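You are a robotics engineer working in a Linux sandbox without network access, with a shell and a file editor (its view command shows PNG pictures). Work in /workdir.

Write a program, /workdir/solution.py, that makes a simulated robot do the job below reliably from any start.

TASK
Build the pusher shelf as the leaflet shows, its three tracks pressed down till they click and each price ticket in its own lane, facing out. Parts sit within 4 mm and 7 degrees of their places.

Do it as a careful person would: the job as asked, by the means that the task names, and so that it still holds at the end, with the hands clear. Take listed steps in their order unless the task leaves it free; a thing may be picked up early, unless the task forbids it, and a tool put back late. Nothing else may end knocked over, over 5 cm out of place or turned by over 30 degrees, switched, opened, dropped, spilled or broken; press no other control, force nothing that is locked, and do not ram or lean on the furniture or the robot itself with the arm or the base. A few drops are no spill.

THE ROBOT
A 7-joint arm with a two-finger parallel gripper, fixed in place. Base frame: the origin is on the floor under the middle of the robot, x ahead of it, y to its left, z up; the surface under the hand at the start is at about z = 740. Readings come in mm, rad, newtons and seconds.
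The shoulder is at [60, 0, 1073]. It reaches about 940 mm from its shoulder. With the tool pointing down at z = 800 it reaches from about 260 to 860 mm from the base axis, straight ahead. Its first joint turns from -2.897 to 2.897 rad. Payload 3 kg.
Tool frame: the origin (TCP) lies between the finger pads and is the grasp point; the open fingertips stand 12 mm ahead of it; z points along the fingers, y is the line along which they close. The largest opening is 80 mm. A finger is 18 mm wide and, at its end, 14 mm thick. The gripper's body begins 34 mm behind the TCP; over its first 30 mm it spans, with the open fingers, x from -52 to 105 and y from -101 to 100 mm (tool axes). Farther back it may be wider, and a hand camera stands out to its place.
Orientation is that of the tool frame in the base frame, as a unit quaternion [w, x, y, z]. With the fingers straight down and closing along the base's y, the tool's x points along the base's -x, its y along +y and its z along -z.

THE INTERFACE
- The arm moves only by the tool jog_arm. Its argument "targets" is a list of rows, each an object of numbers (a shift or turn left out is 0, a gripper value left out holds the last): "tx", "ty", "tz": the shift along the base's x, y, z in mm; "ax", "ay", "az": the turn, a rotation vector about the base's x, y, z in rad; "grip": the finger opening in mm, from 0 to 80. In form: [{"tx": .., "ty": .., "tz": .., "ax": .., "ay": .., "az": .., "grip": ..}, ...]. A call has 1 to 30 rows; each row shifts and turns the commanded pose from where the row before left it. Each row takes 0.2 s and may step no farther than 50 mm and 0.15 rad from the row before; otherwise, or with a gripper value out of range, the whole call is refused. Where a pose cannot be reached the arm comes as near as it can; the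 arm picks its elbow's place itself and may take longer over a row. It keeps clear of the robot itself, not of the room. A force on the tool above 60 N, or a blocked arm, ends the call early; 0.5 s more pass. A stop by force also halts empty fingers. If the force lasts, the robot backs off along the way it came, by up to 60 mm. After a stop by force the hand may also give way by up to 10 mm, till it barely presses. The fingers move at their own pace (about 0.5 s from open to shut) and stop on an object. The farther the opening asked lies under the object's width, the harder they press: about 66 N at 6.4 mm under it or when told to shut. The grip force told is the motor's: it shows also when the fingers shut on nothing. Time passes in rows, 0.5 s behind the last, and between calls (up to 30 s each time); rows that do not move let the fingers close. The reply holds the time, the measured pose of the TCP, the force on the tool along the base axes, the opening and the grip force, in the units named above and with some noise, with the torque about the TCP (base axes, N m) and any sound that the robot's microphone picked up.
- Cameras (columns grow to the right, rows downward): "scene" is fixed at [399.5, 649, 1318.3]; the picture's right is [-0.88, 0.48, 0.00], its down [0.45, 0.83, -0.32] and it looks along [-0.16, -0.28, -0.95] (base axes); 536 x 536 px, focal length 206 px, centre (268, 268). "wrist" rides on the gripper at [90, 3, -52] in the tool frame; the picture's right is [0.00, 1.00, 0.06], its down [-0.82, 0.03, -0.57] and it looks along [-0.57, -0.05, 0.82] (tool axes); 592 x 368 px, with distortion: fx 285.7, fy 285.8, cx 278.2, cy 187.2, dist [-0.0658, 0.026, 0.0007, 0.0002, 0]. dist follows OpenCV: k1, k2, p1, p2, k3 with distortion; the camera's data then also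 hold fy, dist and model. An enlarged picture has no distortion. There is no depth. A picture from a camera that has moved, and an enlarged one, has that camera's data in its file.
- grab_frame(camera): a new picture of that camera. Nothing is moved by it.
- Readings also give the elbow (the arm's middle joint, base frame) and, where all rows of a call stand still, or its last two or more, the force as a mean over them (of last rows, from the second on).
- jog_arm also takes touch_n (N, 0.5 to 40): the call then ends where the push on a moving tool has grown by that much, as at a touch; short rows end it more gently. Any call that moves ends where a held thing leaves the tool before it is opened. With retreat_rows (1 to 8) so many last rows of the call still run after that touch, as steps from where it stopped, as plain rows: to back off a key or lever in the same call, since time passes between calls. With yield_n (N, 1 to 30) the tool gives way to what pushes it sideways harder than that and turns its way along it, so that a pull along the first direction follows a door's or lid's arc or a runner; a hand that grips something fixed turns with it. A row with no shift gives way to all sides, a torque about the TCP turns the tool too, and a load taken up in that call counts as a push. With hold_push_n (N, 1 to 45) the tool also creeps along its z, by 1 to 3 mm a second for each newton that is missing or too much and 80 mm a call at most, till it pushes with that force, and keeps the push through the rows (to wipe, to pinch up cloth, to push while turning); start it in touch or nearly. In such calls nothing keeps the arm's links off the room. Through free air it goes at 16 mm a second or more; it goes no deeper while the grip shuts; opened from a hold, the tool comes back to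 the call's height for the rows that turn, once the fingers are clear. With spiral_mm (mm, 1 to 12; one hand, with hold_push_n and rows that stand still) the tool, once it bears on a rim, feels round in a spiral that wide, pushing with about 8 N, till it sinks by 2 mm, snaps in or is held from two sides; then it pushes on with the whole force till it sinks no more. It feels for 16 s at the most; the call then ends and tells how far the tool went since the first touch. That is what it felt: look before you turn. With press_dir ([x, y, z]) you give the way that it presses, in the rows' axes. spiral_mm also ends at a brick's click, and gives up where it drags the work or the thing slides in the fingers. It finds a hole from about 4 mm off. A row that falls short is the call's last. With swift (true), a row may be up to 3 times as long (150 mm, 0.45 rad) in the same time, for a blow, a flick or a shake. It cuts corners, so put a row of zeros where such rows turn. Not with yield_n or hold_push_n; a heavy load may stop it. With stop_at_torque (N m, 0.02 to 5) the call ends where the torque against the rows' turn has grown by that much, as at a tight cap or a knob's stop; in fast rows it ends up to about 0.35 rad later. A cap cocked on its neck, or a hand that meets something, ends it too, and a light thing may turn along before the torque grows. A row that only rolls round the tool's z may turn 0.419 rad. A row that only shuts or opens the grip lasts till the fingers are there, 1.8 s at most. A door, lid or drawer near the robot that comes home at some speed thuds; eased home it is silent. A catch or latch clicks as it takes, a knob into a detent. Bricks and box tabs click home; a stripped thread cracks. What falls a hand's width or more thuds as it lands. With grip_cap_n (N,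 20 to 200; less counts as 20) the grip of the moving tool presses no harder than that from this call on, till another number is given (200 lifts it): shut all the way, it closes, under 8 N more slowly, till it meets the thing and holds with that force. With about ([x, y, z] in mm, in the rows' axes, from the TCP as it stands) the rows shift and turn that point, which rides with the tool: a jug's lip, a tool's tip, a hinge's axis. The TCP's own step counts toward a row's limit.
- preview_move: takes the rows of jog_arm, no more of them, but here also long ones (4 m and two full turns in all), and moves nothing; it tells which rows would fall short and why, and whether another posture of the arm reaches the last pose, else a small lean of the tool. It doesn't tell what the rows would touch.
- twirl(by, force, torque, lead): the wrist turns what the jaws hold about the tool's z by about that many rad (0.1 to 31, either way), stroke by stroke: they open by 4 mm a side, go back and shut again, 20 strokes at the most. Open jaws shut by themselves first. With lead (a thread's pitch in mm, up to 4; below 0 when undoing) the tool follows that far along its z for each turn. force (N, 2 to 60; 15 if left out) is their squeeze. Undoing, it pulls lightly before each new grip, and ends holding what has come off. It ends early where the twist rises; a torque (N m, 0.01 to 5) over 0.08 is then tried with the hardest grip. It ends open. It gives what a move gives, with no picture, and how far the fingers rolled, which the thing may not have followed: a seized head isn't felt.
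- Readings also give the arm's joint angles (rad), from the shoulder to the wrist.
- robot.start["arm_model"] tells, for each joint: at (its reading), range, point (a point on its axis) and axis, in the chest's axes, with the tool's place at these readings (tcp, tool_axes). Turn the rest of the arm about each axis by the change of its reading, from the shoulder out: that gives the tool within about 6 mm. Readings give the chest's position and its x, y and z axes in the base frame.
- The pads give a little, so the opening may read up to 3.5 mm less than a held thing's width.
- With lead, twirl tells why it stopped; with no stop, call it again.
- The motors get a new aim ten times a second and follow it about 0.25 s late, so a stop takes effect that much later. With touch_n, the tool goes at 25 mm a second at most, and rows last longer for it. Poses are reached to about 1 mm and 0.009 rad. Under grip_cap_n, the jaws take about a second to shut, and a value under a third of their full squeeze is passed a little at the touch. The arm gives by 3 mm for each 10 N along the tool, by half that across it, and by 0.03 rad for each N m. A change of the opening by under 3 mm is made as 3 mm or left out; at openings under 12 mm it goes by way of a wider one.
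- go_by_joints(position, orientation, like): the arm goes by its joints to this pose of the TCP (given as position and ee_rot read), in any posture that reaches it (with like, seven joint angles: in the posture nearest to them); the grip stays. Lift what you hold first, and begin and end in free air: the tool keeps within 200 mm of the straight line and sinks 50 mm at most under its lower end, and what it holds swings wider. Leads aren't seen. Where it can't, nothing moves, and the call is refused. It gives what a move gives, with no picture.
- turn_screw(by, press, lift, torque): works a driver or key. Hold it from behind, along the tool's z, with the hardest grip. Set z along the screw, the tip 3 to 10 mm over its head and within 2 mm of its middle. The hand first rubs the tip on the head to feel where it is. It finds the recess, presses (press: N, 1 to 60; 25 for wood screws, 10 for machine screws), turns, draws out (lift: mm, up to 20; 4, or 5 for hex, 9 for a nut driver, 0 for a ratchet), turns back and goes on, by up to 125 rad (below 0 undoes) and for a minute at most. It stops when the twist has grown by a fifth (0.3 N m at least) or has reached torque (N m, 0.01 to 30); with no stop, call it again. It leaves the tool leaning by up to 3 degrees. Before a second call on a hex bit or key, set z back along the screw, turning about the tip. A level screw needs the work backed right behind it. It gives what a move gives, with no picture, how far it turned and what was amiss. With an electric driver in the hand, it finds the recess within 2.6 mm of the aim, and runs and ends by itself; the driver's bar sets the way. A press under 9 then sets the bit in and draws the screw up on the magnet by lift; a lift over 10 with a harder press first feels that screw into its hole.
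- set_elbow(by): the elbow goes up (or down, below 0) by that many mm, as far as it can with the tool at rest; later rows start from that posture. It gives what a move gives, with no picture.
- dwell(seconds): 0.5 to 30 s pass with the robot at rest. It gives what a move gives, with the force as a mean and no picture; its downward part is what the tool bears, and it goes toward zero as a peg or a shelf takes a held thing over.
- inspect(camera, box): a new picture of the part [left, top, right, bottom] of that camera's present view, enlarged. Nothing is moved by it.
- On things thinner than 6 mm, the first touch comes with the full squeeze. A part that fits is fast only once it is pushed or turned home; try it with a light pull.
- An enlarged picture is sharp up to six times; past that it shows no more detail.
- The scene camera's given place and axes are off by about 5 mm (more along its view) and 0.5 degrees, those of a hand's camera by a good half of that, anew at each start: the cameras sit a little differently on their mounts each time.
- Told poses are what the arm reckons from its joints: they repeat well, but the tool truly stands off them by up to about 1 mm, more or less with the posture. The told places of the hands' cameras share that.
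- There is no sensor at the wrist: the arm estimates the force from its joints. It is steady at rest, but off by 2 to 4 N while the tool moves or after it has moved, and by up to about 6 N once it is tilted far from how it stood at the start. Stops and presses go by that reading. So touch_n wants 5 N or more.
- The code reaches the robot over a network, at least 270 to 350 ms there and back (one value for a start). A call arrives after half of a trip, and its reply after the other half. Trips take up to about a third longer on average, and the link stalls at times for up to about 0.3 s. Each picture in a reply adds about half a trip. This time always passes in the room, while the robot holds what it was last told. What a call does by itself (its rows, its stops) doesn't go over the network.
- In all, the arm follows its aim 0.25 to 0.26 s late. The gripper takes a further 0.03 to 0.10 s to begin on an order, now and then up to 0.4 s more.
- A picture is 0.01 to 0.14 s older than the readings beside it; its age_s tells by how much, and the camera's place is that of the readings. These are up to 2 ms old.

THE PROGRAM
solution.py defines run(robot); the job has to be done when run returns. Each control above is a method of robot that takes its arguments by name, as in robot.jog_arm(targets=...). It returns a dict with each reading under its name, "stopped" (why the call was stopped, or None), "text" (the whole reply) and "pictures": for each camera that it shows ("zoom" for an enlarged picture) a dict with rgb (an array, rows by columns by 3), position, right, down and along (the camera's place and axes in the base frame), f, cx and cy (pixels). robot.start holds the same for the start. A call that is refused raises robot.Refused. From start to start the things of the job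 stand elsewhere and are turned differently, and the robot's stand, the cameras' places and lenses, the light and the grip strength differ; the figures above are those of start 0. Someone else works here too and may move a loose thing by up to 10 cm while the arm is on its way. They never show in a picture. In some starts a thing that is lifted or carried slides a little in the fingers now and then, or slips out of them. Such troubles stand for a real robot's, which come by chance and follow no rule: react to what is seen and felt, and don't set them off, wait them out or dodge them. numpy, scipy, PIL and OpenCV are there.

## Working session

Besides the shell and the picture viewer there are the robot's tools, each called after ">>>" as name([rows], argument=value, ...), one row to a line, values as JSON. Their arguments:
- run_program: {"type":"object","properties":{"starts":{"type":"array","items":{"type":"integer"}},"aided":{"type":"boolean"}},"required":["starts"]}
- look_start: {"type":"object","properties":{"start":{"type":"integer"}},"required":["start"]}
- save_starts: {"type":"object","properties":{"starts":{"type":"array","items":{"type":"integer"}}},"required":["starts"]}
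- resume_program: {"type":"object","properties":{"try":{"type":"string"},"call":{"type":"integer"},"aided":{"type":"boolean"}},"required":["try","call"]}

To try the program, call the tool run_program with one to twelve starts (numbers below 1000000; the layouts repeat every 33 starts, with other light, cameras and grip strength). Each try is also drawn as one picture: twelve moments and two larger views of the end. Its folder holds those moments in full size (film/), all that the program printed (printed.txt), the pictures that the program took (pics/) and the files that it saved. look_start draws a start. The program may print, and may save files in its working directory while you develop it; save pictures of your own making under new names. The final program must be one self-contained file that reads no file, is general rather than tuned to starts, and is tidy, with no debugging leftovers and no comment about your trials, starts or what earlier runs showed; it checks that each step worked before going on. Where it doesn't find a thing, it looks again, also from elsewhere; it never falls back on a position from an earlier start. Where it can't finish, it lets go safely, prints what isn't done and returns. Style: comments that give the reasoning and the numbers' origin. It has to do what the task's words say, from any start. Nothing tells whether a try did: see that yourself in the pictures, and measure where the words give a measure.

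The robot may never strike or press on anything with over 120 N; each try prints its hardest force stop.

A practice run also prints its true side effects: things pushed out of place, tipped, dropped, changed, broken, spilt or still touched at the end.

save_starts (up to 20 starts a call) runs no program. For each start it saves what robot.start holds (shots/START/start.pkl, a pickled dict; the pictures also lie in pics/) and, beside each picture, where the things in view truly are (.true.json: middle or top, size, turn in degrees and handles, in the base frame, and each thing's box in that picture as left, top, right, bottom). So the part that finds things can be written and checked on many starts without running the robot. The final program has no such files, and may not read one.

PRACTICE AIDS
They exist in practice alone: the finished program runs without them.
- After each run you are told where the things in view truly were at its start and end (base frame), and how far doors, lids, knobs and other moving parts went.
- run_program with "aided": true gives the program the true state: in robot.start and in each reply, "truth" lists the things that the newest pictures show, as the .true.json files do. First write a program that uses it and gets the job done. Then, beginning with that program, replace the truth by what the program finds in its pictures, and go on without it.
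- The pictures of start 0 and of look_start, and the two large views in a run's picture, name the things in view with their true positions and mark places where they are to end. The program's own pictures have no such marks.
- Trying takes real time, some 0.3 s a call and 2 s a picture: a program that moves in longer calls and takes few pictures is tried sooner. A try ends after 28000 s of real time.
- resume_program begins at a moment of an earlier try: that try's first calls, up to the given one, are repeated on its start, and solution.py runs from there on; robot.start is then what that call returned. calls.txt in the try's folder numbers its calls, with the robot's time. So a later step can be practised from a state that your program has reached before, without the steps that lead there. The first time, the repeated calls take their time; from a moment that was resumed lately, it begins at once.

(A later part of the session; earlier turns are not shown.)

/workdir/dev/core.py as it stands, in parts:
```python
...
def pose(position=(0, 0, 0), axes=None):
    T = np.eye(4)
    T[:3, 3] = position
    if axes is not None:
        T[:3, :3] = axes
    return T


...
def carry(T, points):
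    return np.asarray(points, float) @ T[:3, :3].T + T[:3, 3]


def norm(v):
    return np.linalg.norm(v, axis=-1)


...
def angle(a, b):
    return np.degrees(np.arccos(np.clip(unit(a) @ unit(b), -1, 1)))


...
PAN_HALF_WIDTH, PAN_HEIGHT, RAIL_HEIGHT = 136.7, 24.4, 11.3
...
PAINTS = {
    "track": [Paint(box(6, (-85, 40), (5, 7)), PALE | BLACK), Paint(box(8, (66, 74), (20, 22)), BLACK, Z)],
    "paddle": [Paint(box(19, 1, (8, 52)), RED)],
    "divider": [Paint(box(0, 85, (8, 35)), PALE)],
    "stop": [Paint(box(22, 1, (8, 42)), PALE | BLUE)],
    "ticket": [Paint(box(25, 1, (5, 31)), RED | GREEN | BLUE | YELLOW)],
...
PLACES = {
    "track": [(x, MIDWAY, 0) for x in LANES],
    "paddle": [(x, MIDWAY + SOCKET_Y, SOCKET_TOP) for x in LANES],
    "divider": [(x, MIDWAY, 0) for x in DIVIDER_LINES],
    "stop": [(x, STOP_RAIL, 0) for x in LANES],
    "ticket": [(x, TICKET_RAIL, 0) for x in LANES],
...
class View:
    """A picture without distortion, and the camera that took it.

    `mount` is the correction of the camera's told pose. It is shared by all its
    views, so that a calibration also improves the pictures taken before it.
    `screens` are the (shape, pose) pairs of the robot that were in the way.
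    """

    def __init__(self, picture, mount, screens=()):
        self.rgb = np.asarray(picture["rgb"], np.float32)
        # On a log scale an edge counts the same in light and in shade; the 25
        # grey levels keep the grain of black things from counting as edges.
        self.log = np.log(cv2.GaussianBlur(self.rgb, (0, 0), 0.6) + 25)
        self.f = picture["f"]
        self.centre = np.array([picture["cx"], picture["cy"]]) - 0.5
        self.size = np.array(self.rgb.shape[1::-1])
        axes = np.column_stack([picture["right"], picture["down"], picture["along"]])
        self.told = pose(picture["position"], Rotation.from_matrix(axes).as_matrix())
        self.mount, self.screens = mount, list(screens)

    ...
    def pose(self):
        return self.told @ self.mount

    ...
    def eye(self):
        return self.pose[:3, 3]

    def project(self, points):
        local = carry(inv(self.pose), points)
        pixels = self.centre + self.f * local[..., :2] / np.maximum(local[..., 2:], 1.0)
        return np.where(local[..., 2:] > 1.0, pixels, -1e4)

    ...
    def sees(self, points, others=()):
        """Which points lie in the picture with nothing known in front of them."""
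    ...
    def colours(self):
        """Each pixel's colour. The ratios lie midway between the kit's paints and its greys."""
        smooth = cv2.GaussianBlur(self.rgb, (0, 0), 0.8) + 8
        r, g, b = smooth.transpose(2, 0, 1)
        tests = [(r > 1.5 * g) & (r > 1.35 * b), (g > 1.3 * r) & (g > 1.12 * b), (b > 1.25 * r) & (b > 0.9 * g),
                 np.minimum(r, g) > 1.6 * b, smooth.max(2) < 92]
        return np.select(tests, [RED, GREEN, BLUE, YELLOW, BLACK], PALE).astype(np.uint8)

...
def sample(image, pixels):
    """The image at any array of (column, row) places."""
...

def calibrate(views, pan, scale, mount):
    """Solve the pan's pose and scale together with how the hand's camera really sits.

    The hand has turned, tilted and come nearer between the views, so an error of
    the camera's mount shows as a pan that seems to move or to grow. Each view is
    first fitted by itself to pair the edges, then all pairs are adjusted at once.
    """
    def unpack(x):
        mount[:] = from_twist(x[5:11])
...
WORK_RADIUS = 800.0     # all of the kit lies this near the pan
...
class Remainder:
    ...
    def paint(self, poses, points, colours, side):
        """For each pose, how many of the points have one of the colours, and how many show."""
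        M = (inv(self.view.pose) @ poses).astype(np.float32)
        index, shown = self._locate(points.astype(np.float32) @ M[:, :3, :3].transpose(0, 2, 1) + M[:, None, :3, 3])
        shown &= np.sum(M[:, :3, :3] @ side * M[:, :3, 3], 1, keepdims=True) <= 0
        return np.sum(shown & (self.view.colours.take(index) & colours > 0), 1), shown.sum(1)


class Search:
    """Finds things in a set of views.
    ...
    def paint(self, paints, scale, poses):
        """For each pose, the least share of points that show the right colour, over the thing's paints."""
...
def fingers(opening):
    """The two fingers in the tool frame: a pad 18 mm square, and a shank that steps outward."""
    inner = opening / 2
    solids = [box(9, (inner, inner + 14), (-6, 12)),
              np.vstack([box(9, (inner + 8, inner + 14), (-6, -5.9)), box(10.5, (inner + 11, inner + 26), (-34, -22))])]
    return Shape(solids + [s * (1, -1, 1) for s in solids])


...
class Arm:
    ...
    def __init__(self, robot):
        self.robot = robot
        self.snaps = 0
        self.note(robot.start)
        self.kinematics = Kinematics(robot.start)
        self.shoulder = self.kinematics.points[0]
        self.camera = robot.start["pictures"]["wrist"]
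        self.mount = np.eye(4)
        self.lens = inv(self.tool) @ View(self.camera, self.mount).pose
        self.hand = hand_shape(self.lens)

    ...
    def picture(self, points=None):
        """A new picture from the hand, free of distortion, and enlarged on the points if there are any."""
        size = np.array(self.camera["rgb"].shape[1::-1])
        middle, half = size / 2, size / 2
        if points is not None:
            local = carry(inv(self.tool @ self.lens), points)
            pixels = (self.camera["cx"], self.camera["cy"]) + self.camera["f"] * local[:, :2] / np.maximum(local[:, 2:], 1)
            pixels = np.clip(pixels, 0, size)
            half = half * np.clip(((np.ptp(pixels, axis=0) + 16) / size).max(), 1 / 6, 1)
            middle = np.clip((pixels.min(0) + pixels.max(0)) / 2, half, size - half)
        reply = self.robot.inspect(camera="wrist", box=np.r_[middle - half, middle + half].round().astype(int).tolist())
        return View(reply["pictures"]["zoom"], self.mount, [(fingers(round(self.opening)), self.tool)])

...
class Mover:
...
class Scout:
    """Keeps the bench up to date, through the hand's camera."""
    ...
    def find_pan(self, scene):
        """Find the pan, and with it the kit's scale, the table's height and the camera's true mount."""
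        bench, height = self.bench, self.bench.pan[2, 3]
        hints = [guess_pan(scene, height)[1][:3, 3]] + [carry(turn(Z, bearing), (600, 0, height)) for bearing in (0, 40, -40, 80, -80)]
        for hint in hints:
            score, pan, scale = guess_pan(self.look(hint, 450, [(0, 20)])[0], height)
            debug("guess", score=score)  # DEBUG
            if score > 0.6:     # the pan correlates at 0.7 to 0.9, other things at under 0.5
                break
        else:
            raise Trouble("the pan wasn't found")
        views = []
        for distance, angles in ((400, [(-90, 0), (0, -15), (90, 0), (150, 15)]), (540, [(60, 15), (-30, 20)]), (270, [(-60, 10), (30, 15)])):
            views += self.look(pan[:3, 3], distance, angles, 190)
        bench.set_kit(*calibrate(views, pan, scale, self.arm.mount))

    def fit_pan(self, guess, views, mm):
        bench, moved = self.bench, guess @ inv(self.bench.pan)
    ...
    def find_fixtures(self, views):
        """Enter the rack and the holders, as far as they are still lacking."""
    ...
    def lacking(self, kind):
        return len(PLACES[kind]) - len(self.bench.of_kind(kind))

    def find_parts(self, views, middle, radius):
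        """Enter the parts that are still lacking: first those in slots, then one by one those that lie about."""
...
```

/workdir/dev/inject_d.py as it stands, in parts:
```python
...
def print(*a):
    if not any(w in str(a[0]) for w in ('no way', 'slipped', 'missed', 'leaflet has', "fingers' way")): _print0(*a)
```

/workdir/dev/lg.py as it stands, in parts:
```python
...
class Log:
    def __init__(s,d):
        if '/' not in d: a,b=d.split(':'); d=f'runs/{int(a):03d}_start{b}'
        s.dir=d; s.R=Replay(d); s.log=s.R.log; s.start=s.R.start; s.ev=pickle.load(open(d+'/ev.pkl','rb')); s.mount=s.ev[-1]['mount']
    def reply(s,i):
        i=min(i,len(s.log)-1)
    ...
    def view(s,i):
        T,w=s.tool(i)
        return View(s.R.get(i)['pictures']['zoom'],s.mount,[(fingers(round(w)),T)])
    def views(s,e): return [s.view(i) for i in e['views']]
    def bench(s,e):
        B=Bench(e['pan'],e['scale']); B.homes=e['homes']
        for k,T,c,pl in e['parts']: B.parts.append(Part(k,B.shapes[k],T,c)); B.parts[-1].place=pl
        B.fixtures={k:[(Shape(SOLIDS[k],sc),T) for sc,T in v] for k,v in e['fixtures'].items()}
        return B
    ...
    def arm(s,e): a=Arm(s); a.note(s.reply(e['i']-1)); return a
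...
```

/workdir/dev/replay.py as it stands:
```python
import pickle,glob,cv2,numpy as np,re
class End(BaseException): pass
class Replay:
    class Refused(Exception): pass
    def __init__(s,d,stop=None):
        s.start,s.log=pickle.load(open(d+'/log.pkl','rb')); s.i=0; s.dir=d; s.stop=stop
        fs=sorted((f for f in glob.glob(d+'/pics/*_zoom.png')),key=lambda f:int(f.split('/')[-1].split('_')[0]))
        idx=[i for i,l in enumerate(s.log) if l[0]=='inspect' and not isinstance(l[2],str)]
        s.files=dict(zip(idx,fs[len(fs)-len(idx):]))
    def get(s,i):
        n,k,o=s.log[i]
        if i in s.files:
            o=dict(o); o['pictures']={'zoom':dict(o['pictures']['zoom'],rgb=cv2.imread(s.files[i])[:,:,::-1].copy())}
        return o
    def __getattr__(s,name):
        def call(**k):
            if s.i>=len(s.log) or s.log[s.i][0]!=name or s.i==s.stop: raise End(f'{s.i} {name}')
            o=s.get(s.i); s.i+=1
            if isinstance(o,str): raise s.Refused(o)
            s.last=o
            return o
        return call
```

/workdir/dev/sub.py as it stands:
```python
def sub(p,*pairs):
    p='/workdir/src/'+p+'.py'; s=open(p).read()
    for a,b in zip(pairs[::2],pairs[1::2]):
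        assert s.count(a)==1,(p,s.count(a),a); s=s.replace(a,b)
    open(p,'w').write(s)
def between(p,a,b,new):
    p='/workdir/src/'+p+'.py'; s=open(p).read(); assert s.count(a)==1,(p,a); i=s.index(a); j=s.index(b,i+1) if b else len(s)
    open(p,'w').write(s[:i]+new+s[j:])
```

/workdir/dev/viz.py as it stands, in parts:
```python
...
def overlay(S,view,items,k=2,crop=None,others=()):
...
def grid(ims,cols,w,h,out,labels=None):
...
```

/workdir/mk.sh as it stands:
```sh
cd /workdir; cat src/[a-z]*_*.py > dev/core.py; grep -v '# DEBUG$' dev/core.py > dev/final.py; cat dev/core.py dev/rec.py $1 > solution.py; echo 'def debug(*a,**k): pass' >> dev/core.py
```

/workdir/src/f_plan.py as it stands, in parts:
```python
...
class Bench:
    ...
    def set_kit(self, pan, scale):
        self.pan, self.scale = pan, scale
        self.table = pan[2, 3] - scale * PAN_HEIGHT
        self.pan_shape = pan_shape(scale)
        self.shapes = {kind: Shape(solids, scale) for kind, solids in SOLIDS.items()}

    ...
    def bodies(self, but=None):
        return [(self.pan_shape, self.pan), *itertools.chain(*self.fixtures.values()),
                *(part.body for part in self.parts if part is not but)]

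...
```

View /tmp/a.png

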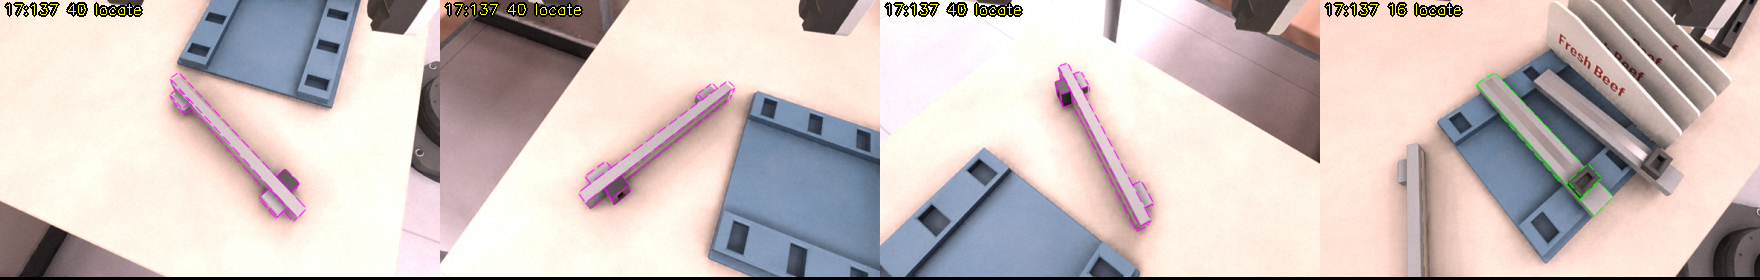

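```bash
cd /workdir/dev && cat > /tmp/e.py <<'E'
from sub import *
sub('c_fit','''    `screens` are the (shape, pose) pairs of the robot that were in the way.
''','''    `screens` are the (shape, pose) pairs of the robot that were in the way.
    `light` is how bright its red, green and blue come out, against the usual.
''','''mount, screens=()):''','''mount, screens=(), light=1.0):''','''self.mount, self.screens = mount, list(screens)''','''self.mount, self.screens, self.light = mount, list(screens), light''',
'''(0, 0), 0.8) + 8
''','''(0, 0), 0.8) / self.light + 8
''','smooth.max(2) < 92]','smooth.max(2) < 104]')
sub('e_arm','''        self.mount = np.eye(4)
''','''        self.mount, self.light = np.eye(4), np.ones(3)
''','''[(fingers(round(self.opening)), self.tool)])''','''[(fingers(round(self.opening)), self.tool)], self.light)''')
sub('d1_pan','''def calibrate(views''','''def light_on(pan, scale, views):
    """The brightness of red, green and blue, from the pan's floor: a neutral dark grey, 62 in usual light."""
    floor = carry(pan, scale * np.array(list(itertools.product(range(-100, 101, 20), range(-10, 51, 10), [-RAIL_HEIGHT]))))
    seen = np.vstack([sample(cv2.blur(view.rgb, (5, 5)), view.project(floor[view.sees(floor)])) for view in views])
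    return np.median(seen, 0) / 62


def calibrate(views''')
sub('h_look','''        bench.set_kit(*calibrate(views, pan, scale, self.arm.mount))
''','''        bench.set_kit(*calibrate(views, pan, scale, self.arm.mount))
        self.arm.light = light_on(bench.pan, bench.scale, views)
''','''the table's height and the camera's true mount.''','''the table's height, the camera's true mount and the light.''')
E
PYTHONPATH=. python /tmp/e.py; cd ..; sh mk.sh
python - <<'E'
s=open('dev/lg.py').read()
s=s.replace("s.mount=s.ev[-1]['mount']\n","s.mount=s.ev[-1]['mount']; s.light=1\n        e=[e for e in s.ev if e['name']=='leaflet'][0]; g=[e for e in s.ev if e['name']=='guess'][-1]\n        s.light=light_on(e['pan'],e['scale'],[s.view(i) for i in range(g['i'],e['i']) if s.log[i][0]=='inspect'][:8])\n")
s=s.replace("[(fingers(round(w)),T)])","[(fingers(round(w)),T)],s.light)")
open('dev/lg.py','w').write(s)
E
cat > dev/t_stock.py <<'E'
from lg import *
for d in sys.argv[1:]:
    L=Log(d); e=[e for e in L.ev if e['name']=='stock'][0]; B=L.bench(e); old=B.parts; V=L.views(e); s=Scout(Mover(L.arm(e),B))
    B.parts=[]; B.fixtures.update(rack=[],holder=[]); cl=[]; S.debug=lambda n,**k: cl.append((n.split()[-1][:4],min(c[1] for c in k['c'][:1 if n in('rack','holder') else 9]))) if k.get('c') else 0
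    s.find_fixtures(V); s.find_parts(V,B.pan[:3,3],WORK_RADIUS)
    dif=[(p.kind,np.round(m).tolist()) for p in B.parts if max(m:=min(((norm(p.centre-q.centre),angle(p.pose[:3,2],q.pose[:3,2])+(p.kind=='track')*angle(p.pose[:3,1],q.pose[:3,1])) for q in old if str(q)==str(p)),default=(999,0)))>5]
    m={}
    for k,c in cl: m[k]=min(m.get(k,1),round(float(c),2))
    rp=Search(V,L.bench(dict(e,parts=[],fixtures=dict(e['fixtures'],rack=[])))).paint(PAINTS['rack'],B.scale,B.fixtures['rack'][0][1][None]) if B.fixtures['rack'] else 0
    print(d,'lack',{k:s.lacking(k) for k in PLACES if s.lacking(k)},dif,' '.join(f'{k}{v}' for k,v in m.items()),'rackpaint',rp,flush=True)
E
(OMP_NUM_THREADS=1 python dev/t_stock.py 17:137 17:138 17:26 17:104 17:125 16:101 16:103 16:107 16:110 > /tmp/o1 2>&1 & OMP_NUM_THREADS=1 python dev/t_stock.py 12:3 13:0 13:1 13:7 13:9 13:12 14:105 14:109 14:112 >/tmp/o2 2>&1; wait); cat /tmp/o1 /tmp/o2
```

```text
17:137 lack {} [('track', [11.0, 176.0]), ('track', [0.0, 180.0])] rack0.14 hold0.27 divi0.13 padd0.19 tick0.2 stop0.14 trac0.18 rackpaint [1.7]
17:138 lack {} [('divider', [5.0, 2.0]), ('divider', [39.0, 6.0]), ('divider', [12.0, 7.0]), ('divider', [33.0, 2.0]), ('track', [137.0, 107.0]), ('track', [191.0, 244.0])] rack0.15 hold0.3 divi0.17 padd0.19 tick0.22 stop0.21 trac0.19 rackpaint [1.5]
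17:26 lack {} [] rack0.14 hold0.25 divi0.17 padd0.2 tick0.22 stop0.15 trac0.15 rackpaint [1.7]
17:104 lack {'track': 1} [] rack0.12 hold0.25 divi0.13 padd0.2 tick0.18 stop0.17 trac0.15 rackpaint [1.7]
17:125 lack {} [] rack0.17 hold0.28 divi0.2 padd0.23 tick0.18 stop0.19 trac0.2 rackpaint [1.8]
16:101 lack {} [] rack0.13 hold0.26 divi0.16 padd0.23 tick0.2 stop0.09 trac0.2 rackpaint [1.3]
16:103 lack {} [] rack0.15 hold0.3 divi0.18 padd0.23 tick0.22 stop0.2 trac0.22 rackpaint [1.3]
16:107 lack {} [] rack0.14 hold0.2 divi0.18 padd0.22 tick0.22 stop0.19 trac0.17 rackpaint [1.4]
16:110 lack {} [('track', [1.0, 11.0]), ('track', [5.0, 20.0])] rack0.13 hold0.22 divi0.17 padd0.21 tick0.19 stop0.15 trac0.11 rackpaint [1.3]
12:3 lack {} [('track', [1.0, 10.0])] rack0.17 hold0.27 divi0.2 padd0.26 tick0.19 stop0.19 trac0.2 rackpaint [1.6]
13:0 lack {} [] rack0.16 hold0.26 divi0.2 padd0.26 tick0.23 stop0.14 trac0.18 rackpaint [1.5]
13:1 lack {} [] rack0.14 hold0.26 divi0.19 padd0.21 tick0.24 stop0.18 trac0.19 rackpaint [1.3]
13:7 lack {} [] rack0.13 hold0.19 divi0.19 padd0.24 tick0.19 stop0.18 trac0.17 rackpaint [1.5]
13:9 lack {} [('track', [1.0, 11.0])] rack0.16 hold0.22 divi0.19 padd0.25 tick0.22 stop0.13 trac0.17 rackpaint [1.3]
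13:12 lack {} [] rack0.18 hold0.27 divi0.19 padd0.23 tick0.23 stop0.19 trac0.2 rackpaint [1.7]
14:105 lack {'track': 1} [] rack0.13 hold0.23 divi0.17 padd0.22 tick0.2 stop0.14 trac0.19 rackpaint [1.5]
14:109 lack {} [] rack0.16 hold0.3 divi0.19 padd0.23 tick0.22 stop0.14 trac0.19 rackpaint [1.3]
14:112 lack {} [] rack0.13 hold0.28 divi0.15 padd0.22 tick0.22 stop0.17 trac0.16 rackpaint [1.1]
```

>>> run_program(starts=[212,213,214,215,216,217])

```text
start 212: the program ran to its end; ended at 1366 s after 638 calls; force stops 0; side effects: none; picture: runs/018_start212/film.png
truly, at the start (base frame, mm): lane divider middle [573.0, 272.0, 797.0], turned 98.0 degrees; lane divider middle [568.0, 308.0, 797.0], turned 98.0 degrees; lane divider middle [563.0, 343.0, 797.0], turned 98.0 degrees; lane divider middle [557.0, 379.0, 797.0], turned 98.0 degrees; pusher paddle middle [367.0, -167.0, 787.0], turned 91.0 degrees; pusher paddle middle [369.0, -258.0, 787.0], turned 91.0 degrees; pusher paddle middle [371.0, -348.0, 787.0], turned 90.0 degrees; lane stop middle [587.0, -178.0, 782.0], turned 112.0 degrees; lane stop middle [621.0, -262.0, 782.0], turned 112.0 degrees; lane stop middle [655.0, -346.0, 782.0], turned 112.0 degrees; chuck price ticket middle [490.0, -252.0, 774.0], turned 110.0 degrees; lean price ticket middle [520.0, -337.0, 774.0], turned 110.0 degrees; round price ticket middle [459.0, -167.0, 774.0], turned 110.0 degrees; pusher track middle [550.0, 430.0, 768.0], turned 98.0 degrees; pusher track middle [542.0, 486.0, 768.0], turned 98.0 degrees; pusher track middle [431.0, 620.0, 756.0], turned -107.0 degrees
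truly, at the end (base frame, mm): lane divider middle [504.0, -63.0, 801.0], turned -96.0 degrees; lane divider middle [512.0, 23.0, 801.0], turned -96.0 degrees; lane divider middle [521.0, 109.0, 801.0], turned -96.0 degrees; lane divider middle [529.0, 195.0, 801.0], turned -96.0 degrees; pusher paddle middle [597.0, 144.0, 816.0], turned -96.0 degrees; pusher paddle middle [588.0, 58.0, 816.0], turned 84.0 degrees; pusher paddle middle [580.0, -27.0, 816.0], turned -96.0 degrees; lane stop middle [405.0, 164.0, 786.0], turned 84.0 degrees; lane stop middle [396.0, 78.0, 786.0], turned 84.0 degrees; lane stop middle [387.0, -8.0, 786.0], turned -96.0 degrees; chuck price ticket middle [376.0, 166.0, 778.0], turned -95.0 degrees; lean price ticket middle [367.0, 80.0, 778.0], turned -96.0 degrees; round price ticket middle [359.0, -6.0, 778.0], turned -96.0 degrees; pusher track middle [516.0, 66.0, 772.0], turned -96.0 degrees; pusher track middle [525.0, 152.0, 772.0], turned -96.0 degrees; pusher track middle [508.0, -20.0, 772.0], turned -95.0 degrees
The leaflet has the tickets, from the left: red, green, blue
red ticket: the pan can't be made out
The shelf is built.
real 1114 cpu 89

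start 213: the program ran to its end; ended at 1211 s after 572 calls; force stops 1, the hardest at 62 N; side effects: none; picture: runs/018_start213/film.png
truly, at the start (base frame, mm): lane divider middle [326.0, 444.0, 787.0], turned 125.0 degrees; lane divider middle [304.0, 474.0, 787.0], turned 125.0 degrees; lane divider middle [283.0, 505.0, 787.0], turned 125.0 degrees; lane divider middle [262.0, 535.0, 787.0], turned 125.0 degrees; pusher paddle middle [553.0, 42.0, 777.0], turned 129.0 degrees; pusher paddle middle [612.0, -31.0, 777.0], turned 132.0 degrees; pusher paddle middle [670.0, -104.0, 777.0], turned 129.0 degrees; lane stop middle [624.0, 169.0, 772.0], turned 124.0 degrees; lane stop middle [676.0, 91.0, 772.0], turned 124.0 degrees; lane stop middle [728.0, 14.0, 772.0], turned 124.0 degrees; chuck price ticket middle [556.0, -99.0, 764.0], turned 142.0 degrees; round price ticket middle [483.0, -41.0, 764.0], turned -38.0 degrees; lean price ticket middle [410.0, 17.0, 764.0], turned -38.0 degrees; pusher track middle [271.0, 679.0, 758.0], turned -67.0 degrees; pusher track middle [461.0, 518.0, 745.0], turned -149.0 degrees; pusher track middle [44.0, 690.0, 745.0], turned -42.0 degrees
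truly, at the end (base frame, mm): lane divider middle [510.0, 194.0, 792.0], turned -55.0 degrees; lane divider middle [459.0, 267.0, 792.0], turned -55.0 degrees; lane divider middle [408.0, 339.0, 792.0], turned -55.0 degrees; lane divider middle [356.0, 412.0, 792.0], turned -55.0 degrees; pusher paddle middle [442.0, 419.0, 807.0], turned 125.0 degrees; pusher paddle middle [494.0, 346.0, 807.0], turned 125.0 degrees; pusher paddle middle [545.0, 273.0, 807.0], turned 125.0 degrees; lane stop middle [280.0, 304.0, 776.0], turned 125.0 degrees; lane stop middle [331.0, 231.0, 776.0], turned 125.0 degrees; lane stop middle [382.0, 158.0, 776.0], turned -55.0 degrees; chuck price ticket middle [255.0, 287.0, 767.0], turned -54.0 degrees; round price ticket middle [483.0, -41.0, 764.0], turned -38.0 degrees; lean price ticket middle [410.0, 17.0, 764.0], turned -38.0 degrees; pusher track middle [484.0, 230.0, 762.0], turned -55.0 degrees; pusher track middle [433.0, 303.0, 762.0], turned -55.0 degrees; pusher track middle [382.0, 376.0, 762.0], turned -55.0 degrees
The leaflet has the tickets, from the left: red, blue, green
paddle: it slipped out of the fingers
red ticket: the camera can't get there
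blue ticket: the camera can't get there
green ticket: the camera can't get there
red ticket: the camera can't get there
blue ticket: the camera can't get there
green ticket: the camera can't get there
red ticket: the camera can't get there
blue ticket: the camera can't get there
green ticket: the camera can't get there
red ticket: the camera can't get there
blue ticket: the camera can't get there
green ticket: the camera can't get there
red ticket: the camera can't get there
blue ticket: the camera can't get there
green ticket: the camera can't get there
red ticket: the camera can't get there
blue ticket: the camera can't get there
green ticket: the camera can't get there
red ticket: the camera can't get there
blue ticket: the camera can't get there
green ticket: the camera can't get there
red ticket: the camera can't get there
blue ticket: the camera can't get there
green ticket: the camera can't get there
red ticket: the camera can't get there
blue ticket: the camera can't get there
Stopped: the tickets couldn't all be fitted
Not done: 3 ticket(s) not fitted
real 1038 cpu 99

start 214: the program ran to its end; ended at 1310 s after 605 calls; force stops 0; side effects: none; picture: runs/018_start214/film.png
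truly, at the start (base frame, mm): lane divider middle [402.0, 472.0, 801.0], turned -91.0 degrees; lane divider middle [403.0, 509.0, 801.0], turned 89.0 degrees; lane divider middle [404.0, 546.0, 801.0], turned 89.0 degrees; lane divider middle [404.0, 584.0, 801.0], turned 89.0 degrees; pusher paddle middle [562.0, 5.0, 791.0], turned 93.0 degrees; pusher paddle middle [576.0, -89.0, 791.0], turned 98.0 degrees; pusher paddle middle [589.0, -182.0, 791.0], turned 98.0 degrees; lane stop middle [503.0, -181.0, 785.0], turned -67.0 degrees; lane stop middle [466.0, -94.0, 785.0], turned -67.0 degrees; lane stop middle [428.0, -7.0, 785.0], turned -66.0 degrees; chuck price ticket middle [681.0, -34.0, 777.0], turned 108.0 degrees; lean price ticket middle [648.0, 55.0, 777.0], turned -69.0 degrees; round price ticket middle [714.0, -122.0, 777.0], turned 111.0 degrees; pusher track middle [405.0, 637.0, 771.0], turned 89.0 degrees; pusher track middle [407.0, 696.0, 771.0], turned 89.0 degrees; pusher track middle [451.0, 779.0, 769.0], turned -116.0 degrees
truly, at the end (base frame, mm): lane divider middle [552.0, 127.0, 805.0], turned -77.0 degrees; lane divider middle [532.0, 215.0, 805.0], turned -77.0 degrees; lane divider middle [512.0, 303.0, 805.0], turned -77.0 degrees; lane divider middle [492.0, 390.0, 805.0], turned -77.0 degrees; pusher paddle middle [575.0, 363.0, 820.0], turned -78.0 degrees; pusher paddle middle [595.0, 276.0, 820.0], turned -78.0 degrees; pusher paddle middle [615.0, 188.0, 820.0], turned 102.0 degrees; lane stop middle [418.0, 144.0, 789.0], turned -77.0 degrees; lane stop middle [399.0, 231.0, 789.0], turned -77.0 degrees; lane stop middle [379.0, 319.0, 789.0], turned 103.0 degrees; chuck price ticket middle [349.0, 312.0,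 781.0], turned -77.0 degrees; lean price ticket middle [369.0, 224.0, 781.0], turned -77.0 degrees; round price ticket middle [389.0, 136.0, 781.0], turned -77.0 degrees; pusher track middle [521.0, 259.0, 775.0], turned -77.0 degrees; pusher track middle [501.0, 347.0, 775.0], turned -77.0 degrees; pusher track middle [541.0, 171.0, 775.0], turned -77.0 degrees
The leaflet has the tickets, from the left: red, green, blue
green ticket: the pan can't be made out
blue ticket: the pan can't be made out
The shelf is built.
real 1101 cpu 95

start 215: the program ran to its end; ended at 1237 s after 587 calls; force stops 0; side effects: none; picture: runs/018_start215/film.png
truly, at the start (base frame, mm): lane divider middle [265.0, 495.0, 788.0], turned 135.0 degrees; lane divider middle [242.0, 518.0, 788.0], turned 135.0 degrees; lane divider middle [219.0, 541.0, 788.0], turned 135.0 degrees; lane divider middle [196.0, 564.0, 788.0], turned 135.0 degrees; pusher paddle middle [655.0, 347.0, 779.0], turned 115.0 degrees; pusher paddle middle [690.0, 274.0, 779.0], turned 115.0 degrees; pusher paddle middle [725.0, 200.0, 779.0], turned -63.0 degrees; lane stop middle [553.0, -35.0, 775.0], turned -66.0 degrees; lane stop middle [520.0, 40.0, 775.0], turned -66.0 degrees; lane stop middle [487.0, 114.0, 775.0], turned -66.0 degrees; chuck price ticket middle [588.0, 217.0, 767.0], turned 107.0 degrees; lean price ticket middle [616.0, 141.0, 767.0], turned -70.0 degrees; round price ticket middle [644.0, 64.0, 767.0], turned -70.0 degrees; pusher track middle [163.0, 597.0, 762.0], turned 135.0 degrees; pusher track middle [127.0, 633.0, 762.0], turned 135.0 degrees; pusher track middle [59.0, 816.0, 751.0], turned -78.0 degrees
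truly, at the end (base frame, mm): lane divider middle [484.0, 277.0, 792.0], turned -43.0 degrees; lane divider middle [427.0, 330.0, 792.0], turned -43.0 degrees; lane divider middle [370.0, 383.0, 792.0], turned -43.0 degrees; lane divider middle [314.0, 436.0, 792.0], turned -43.0 degrees; pusher paddle middle [386.0, 456.0, 805.0], turned 138.0 degrees; pusher paddle middle [443.0, 404.0, 805.0], turned 137.0 degrees; pusher paddle middle [500.0, 350.0, 805.0], turned 137.0 degrees; lane stop middle [381.0, 224.0, 778.0], turned -43.0 degrees; lane stop middle [324.0, 276.0, 778.0], turned 137.0 degrees; lane stop middle [267.0, 330.0, 778.0], turned 137.0 degrees; chuck price ticket middle [250.0, 311.0, 770.0], turned -43.0 degrees; lean price ticket middle [307.0, 257.0, 770.0], turned -43.0 degrees; round price ticket middle [363.0, 205.0, 770.0], turned -43.0 degrees; pusher track middle [399.0, 356.0, 766.0], turned -43.0 degrees; pusher track middle [342.0, 409.0, 766.0], turned -43.0 degrees; pusher track middle [455.0, 303.0, 766.0], turned -43.0 degrees
The leaflet has the tickets, from the left: red, green, blue
The shelf is built.
real 1015 cpu 82

start 216: the program ran to its end; ended at 1200 s after 560 calls; force stops 0; side effects: none; picture: runs/018_start216/film.png
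truly, at the start (base frame, mm): lane divider middle [529.0, 285.0, 794.0], turned 102.0 degrees; lane divider middle [522.0, 322.0, 794.0], turned -79.0 degrees; lane divider middle [514.0, 358.0, 794.0], turned 102.0 degrees; lane divider middle [507.0, 395.0, 794.0], turned 102.0 degrees; pusher paddle middle [700.0, -112.0, 784.0], turned 118.0 degrees; pusher paddle middle [735.0, -199.0, 784.0], turned 112.0 degrees; pusher paddle middle [770.0, -287.0, 784.0], turned 112.0 degrees; lane stop middle [611.0, -112.0, 779.0], turned 97.0 degrees; lane stop middle [623.0, -206.0, 779.0], turned 97.0 degrees; lane stop middle [634.0, -299.0, 779.0], turned 97.0 degrees; chuck price ticket middle [502.0, -252.0, 770.0], turned 107.0 degrees; round price ticket middle [529.0, -342.0, 770.0], turned 104.0 degrees; lean price ticket middle [474.0, -161.0, 770.0], turned -70.0 degrees; pusher track middle [496.0, 447.0, 764.0], turned 102.0 degrees; pusher track middle [484.0, 505.0, 764.0], turned 102.0 degrees; pusher track middle [436.0, 668.0, 751.0], turned -75.0 degrees
truly, at the end (base frame, mm): lane divider middle [605.0, -30.0, 798.0], turned -76.0 degrees; lane divider middle [584.0, 57.0, 798.0], turned -76.0 degrees; lane divider middle [562.0, 145.0, 798.0], turned -76.0 degrees; lane divider middle [541.0, 233.0, 798.0], turned -76.0 degrees; pusher paddle middle [624.0, 207.0, 813.0], turned 104.0 degrees; pusher paddle middle [645.0, 119.0, 813.0], turned 104.0 degrees; pusher paddle middle [667.0, 32.0, 813.0], turned 104.0 degrees; lane stop middle [429.0, 158.0, 782.0], turned 104.0 degrees; lane stop middle [450.0, 71.0, 782.0], turned -76.0 degrees; lane stop middle [472.0, -16.0, 782.0], turned 104.0 degrees; chuck price ticket middle [400.0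, 152.0, 774.0], turned -76.0 degrees; round price ticket middle [421.0, 64.0, 774.0], turned -77.0 degrees; lean price ticket middle [443.0, -23.0, 774.0], turned -76.0 degrees; pusher track middle [573.0, 101.0, 768.0], turned -76.0 degrees; pusher track middle [551.0, 189.0, 768.0], turned -76.0 degrees; pusher track middle [594.0, 14.0, 768.0], turned -76.0 degrees
The leaflet has the tickets, from the left: red, blue, green
The shelf is built.
real 979 cpu 79

start 217: the program ran to its end; ended at 1295 s after 582 calls; force stops 0; side effects: none; picture: runs/018_start217/film.png
truly, at the start (base frame, mm): lane divider middle [389.0, 485.0, 785.0], turned 132.0 degrees; lane divider middle [365.0, 512.0, 785.0], turned 132.0 degrees; lane divider middle [342.0, 538.0, 785.0], turned 132.0 degrees; lane divider middle [318.0, 565.0, 785.0], turned 132.0 degrees; pusher paddle middle [540.0, 99.0, 775.0], turned 127.0 degrees; pusher paddle middle [596.0, 30.0, 775.0], turned 128.0 degrees; pusher paddle middle [652.0, -40.0, 775.0], turned 129.0 degrees; lane stop middle [617.0, 142.0, 770.0], turned 130.0 degrees; lane stop middle [675.0, 73.0, 770.0], turned 130.0 degrees; lane stop middle [732.0, 5.0, 770.0], turned 130.0 degrees; chuck price ticket middle [741.0, 196.0, 762.0], turned -63.0 degrees; round price ticket middle [782.0, 117.0, 762.0], turned -63.0 degrees; lean price ticket middle [823.0, 37.0, 762.0], turned 119.0 degrees; pusher track middle [285.0, 603.0, 757.0], turned 132.0 degrees; pusher track middle [248.0, 644.0, 757.0], turned 132.0 degrees; pusher track middle [274.0, 824.0, 744.0], turned 132.0 degrees
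truly, at the end (base frame, mm): lane divider middle [600.0, 255.0, 789.0], turned -52.0 degrees; lane divider middle [548.0, 322.0, 789.0], turned -52.0 degrees; lane divider middle [495.0, 389.0, 789.0], turned -52.0 degrees; lane divider middle [443.0, 456.0, 789.0], turned -52.0 degrees; pusher paddle middle [525.0, 466.0, 803.0], turned -52.0 degrees; pusher paddle middle [577.0, 399.0, 803.0], turned 128.0 degrees; pusher paddle middle [629.0, 332.0, 803.0], turned 128.0 degrees; lane stop middle [376.0, 349.0, 774.0], turned 128.0 degrees; lane stop middle [428.0, 283.0, 774.0], turned 128.0 degrees; lane stop middle [480.0, 215.0, 774.0], turned 127.0 degrees; chuck price ticket middle [353.0, 332.0, 766.0], turned -52.0 degrees; round price ticket middle [405.0, 265.0, 766.0], turned -52.0 degrees; lean price ticket middle [457.0, 198.0, 766.0], turned -52.0 degrees; pusher track middle [522.0, 356.0, 761.0], turned -52.0 degrees; pusher track middle [470.0, 423.0, 761.0], turned -52.0 degrees; pusher track middle [574.0, 289.0, 761.0], turned -52.0 degrees
The leaflet has the tickets, from the left: red, blue, green
The shelf is built.
real 1051 cpu 77
```

```bash
cd /workdir && cat runs/*/printed.txt | grep leaflet.has | sort | uniq -c; python dev/ep.py 18 | cut -c1-330; grep -n -B3 -A3 FORCE runs/018_start213/ev.txt | cut -c1-200; for s in 212 214 217; do grep ' pan q' runs/018_start$s/ev.txt | sed 's/.*q=\([0-9.]*\).*/\1/' | tr '\n' ' '; echo; done; grep -n 'pan q' runs/018_start214/ev.txt | tail -9 | cut -c1-90
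```

```text
     13 The leaflet has the tickets, from the left: red, blue, green
     17 The leaflet has the tickets, from the left: red, green, blue
== runs/018_start212
  133[62:12>12s(3)] t0/61 !short !short lo0 145[5:0>0s(1)] t-0/4 lo-1 OK
  180[60:12>12s(1)] t0/59 lo-1 pan0.33[-1. -1. -0.  0.] pan0.01[0. 0. 0. 0.] !pan can't be 192[60:11>12s(3)] t-0/60 lo-1 OK
== runs/018_start213
  !FORCE 53[20:0>0f(0) 20:60>30s(9)] t-0/21 61[~20:60>30s(10)] t0/20 lo1 OK
  73[55:1>0s(0)] t0/55 78Hpad(283,-29,-6|90) 81[55:11>12s(0)] t0/55 lo-2 OK
  191[61:1>0s(2)] t-1/62 lo-0 !camera can't !camera can't !camera can't !camera can't !camera can't !camera can't !camera can't !camera can't !camera can't !camera can't !camera can't !camera can't !camera can't !camera can't !camera can't !camera can't !camera can't !camera can't !camera can't !camera can't !camera can't !camer
== runs/018_start214
  160[62:12>12s(0)] t0/61 lo-1 pan0.41[-2. -2. -0.  1.] OK
  173[9:1>0s(0) 62:0>0s(1)] t-1/8 lo-0 pan0.28[ 1. -0. -0. -1.] pan0.27[ 4. -1. -0.  0.] !pan can't be 186[62:1>0s(2)] t0/62 lo6 sp-2 pan0.40[ 3. 12. -0. -0.] pan0.34[ 2. -3. -0.  0.] !pan can't be 199[62:1>0s(1)] t0/62 lo-2 OK
== runs/018_start215
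  90[4:0>0s(0)] t-1/4 94slid[0,0,-8,0,0,0] lo5 96settle0.97/0.68 98L(117,19,-0|90) OK
== runs/018_start216
== runs/018_start217
  112[4:0>0s(0)] t-0/4 lo-1 119L- 120Hdiv(-42,21,-0|90) OK
49-48@139 locate kind=track c=((26,0.22)) d=[0.5 -0.8 -0.6]
50-49@139 placed d=[0.1 -0.0 0.4 -0.3 0.5 -0.0]
51-50@146 click ok=True z=-0.27
52:51@147 FORCE why=stopped in row 2: the force on the tool passed its limit at 62 N (the readi
53-52@155 locate kind=track c=((46,0.22)) d=[0.1 0.6 -1.0]
54-53@155 plan part=track way=20:0>0f(0) 20:60>30s(9)
55-54@161 take short=-0.31 off=[0.0 0.7 0.1 -0.1 -0.1 -0.1] w=20 opening=21
0.91 0.93 0.93 0.94 0.94 0.93 0.94 0.93 0.94 0.91 0.95 0.94 0.87 0.88 0.70 0.56 0.33 0.01 0.59 0.61 0.73 
0.75 0.75 0.77 0.77 0.76 0.76 0.74 0.75 0.77 0.78 0.76 0.64 0.57 0.41 0.56 0.28 0.27 0.65 0.40 0.34 0.56 0.57 
0.79 0.78 0.80 0.82 0.78 0.81 0.81 0.82 0.79 0.85 0.85 0.75 0.80 0.54 0.71 0.57 0.70 0.67 
167:166@476 pan q=0.41 d=[-1.8 -2.1 -0.0 0.5] sweep=True
168:167@484 pan q=0.56 d=[0.6 1.4 0.0 -0.3] sweep=False
180:179@513 pan q=0.28 d=[1.1 -0.3 -0.0 -0.5] sweep=True
181:180@521 pan q=0.27 d=[3.6 -0.6 -0.0 0.1] sweep=True
183:182@529 pan q=0.65 d=[-1.7 0.0 -0.0 1.3] sweep=False
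194:193@555 pan q=0.40 d=[3.1 11.6 -0.0 -0.3] sweep=True
195:194@563 pan q=0.34 d=[1.8 -2.6 -0.0 0.5] sweep=True
197:196@571 pan q=0.56 d=[2.8 1.4 -0.0 -1.1] sweep=False
206:205@596 pan q=0.57 d=[-1.6 -0.0 -0.0 0.2] sweep=False
```

```bash
cd /workdir && cat > /tmp/l.py <<'E'
import sys; sys.path.insert(0,'dev')
from lg import *
ims=[];lab=[]
for r,ns in (('18:214',(179,193)),('18:212',(186,))):
    L=Log(r)
    for n in ns:
        e=L.ev[n]; B=L.bench(e); print(e['name'],e['views'])
        for v in L.views(e):
            ims.append(overlay(S,v,[(B.pan_shape,B.pan)],1,others=B.bodies()[1:])); lab.append(f'{r} {n}')
grid(ims,3,520,324,'/tmp/a.png',lab)
L=Log('18:213')
for i in list(range(143,149))+list(range(len(L.log)-5,len(L.log))):
    n,k,o=L.log[i]; print(i,n,{a:b for a,b in k.items() if a not in('targets','like','orientation')},len(k.get('targets',[])), o if isinstance(o,str) else (np.round(o['position']),np.round(o['ft_force']),np.round(o['joint angles'],2).tolist(),(o['stopped'] or '')[:230],o.get('heard')))
E
python /tmp/l.py
```

```text
pan [510, 512]
pan [552, 554]
pan [556, 558]
143 jog_arm {'touch_n': 28} 15 (array([432., 302., 782.]), array([1., 1., 0.]), [0.67, 0.4, 0.01, 2.44, -0.01, 0.3, 0.08], "stopped in row 9: the force on the tool changed by as much as was asked; the commanded pose now lies on the row's line, as far along as the tool got", None)
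144 jog_arm {'touch_n': 40} 15 (array([432., 302., 781.]), array([ 0., -0.,  0.]), [0.67, 0.4, 0.01, 2.44, -0.01, 0.3, 0.07], "stopped in row 12: the force on the tool changed by as much as was asked; the commanded pose now lies on the row's line, as far along as the tool got", None)
145 jog_arm {'hold_push_n': 45, 'press_dir': [0, 0, -1]} 6 (array([431., 302., 780.]), array([-14., -12.,  45.]), [0.67, 0.41, 0.01, 2.44, -0.01, 0.3, 0.07], '', 'snap')
146 jog_arm {} 5 (array([433., 303., 780.]), array([-1., -1.,  5.]), [0.67, 0.41, 0.01, 2.44, -0.01, 0.3, 0.07], 'stopped in row 2: the force on the tool passed its limit at 62 N (the readings are from after the stop); the commanded pose is now the measured one', None)
147 jog_arm {} 4 (array([432., 303., 888.]), array([ 1.,  0., -1.]), [0.65, 0.12, 0.03, 2.47, -0.0, 0.56, 0.07], '', None)
148 go_by_joints {'position': [-0.3603069690691427, 690.5217326904512, 962.8983491035514]} 0 (array([ -0., 691., 963.]), array([ 0.,  1., -2.]), [1.64, 0.55, 0.0, 1.57, 0.06, 1.03, 1.53], '', None)
567 jog_arm {} 2 (array([ 254.,  285., 1010.]), array([ 0.,  0., -2.]), [-1.11, 1.02, 2.13, 2.72, -0.86, 1.28, -2.11], '', None)
568 jog_arm {} 2 (array([ 254.,  285., 1050.]), array([ 1., -0., -2.]), [-1.12, 1.04, 2.22, 2.66, -0.78, 1.37, -2.13], '', None)
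569 jog_arm {} 2 (array([ 254.,  286., 1090.]), array([-1., -1., -1.]), [-1.1, 1.06, 2.3, 2.58, -0.72, 1.46, -2.14], '', None)
570 jog_arm {} 2 (array([ 254.,  286., 1130.]), array([-0.,  1., -1.]), [-1.09, 1.05, 2.36, 2.49, -0.65, 1.54, -2.15], '', None)
571 jog_arm {} 1 (array([ 254.,  286., 1130.]), array([-0.,  1., -1.]), [-1.09, 1.05, 2.36, 2.49, -0.65, 1.54, -2.15], '', None)
```

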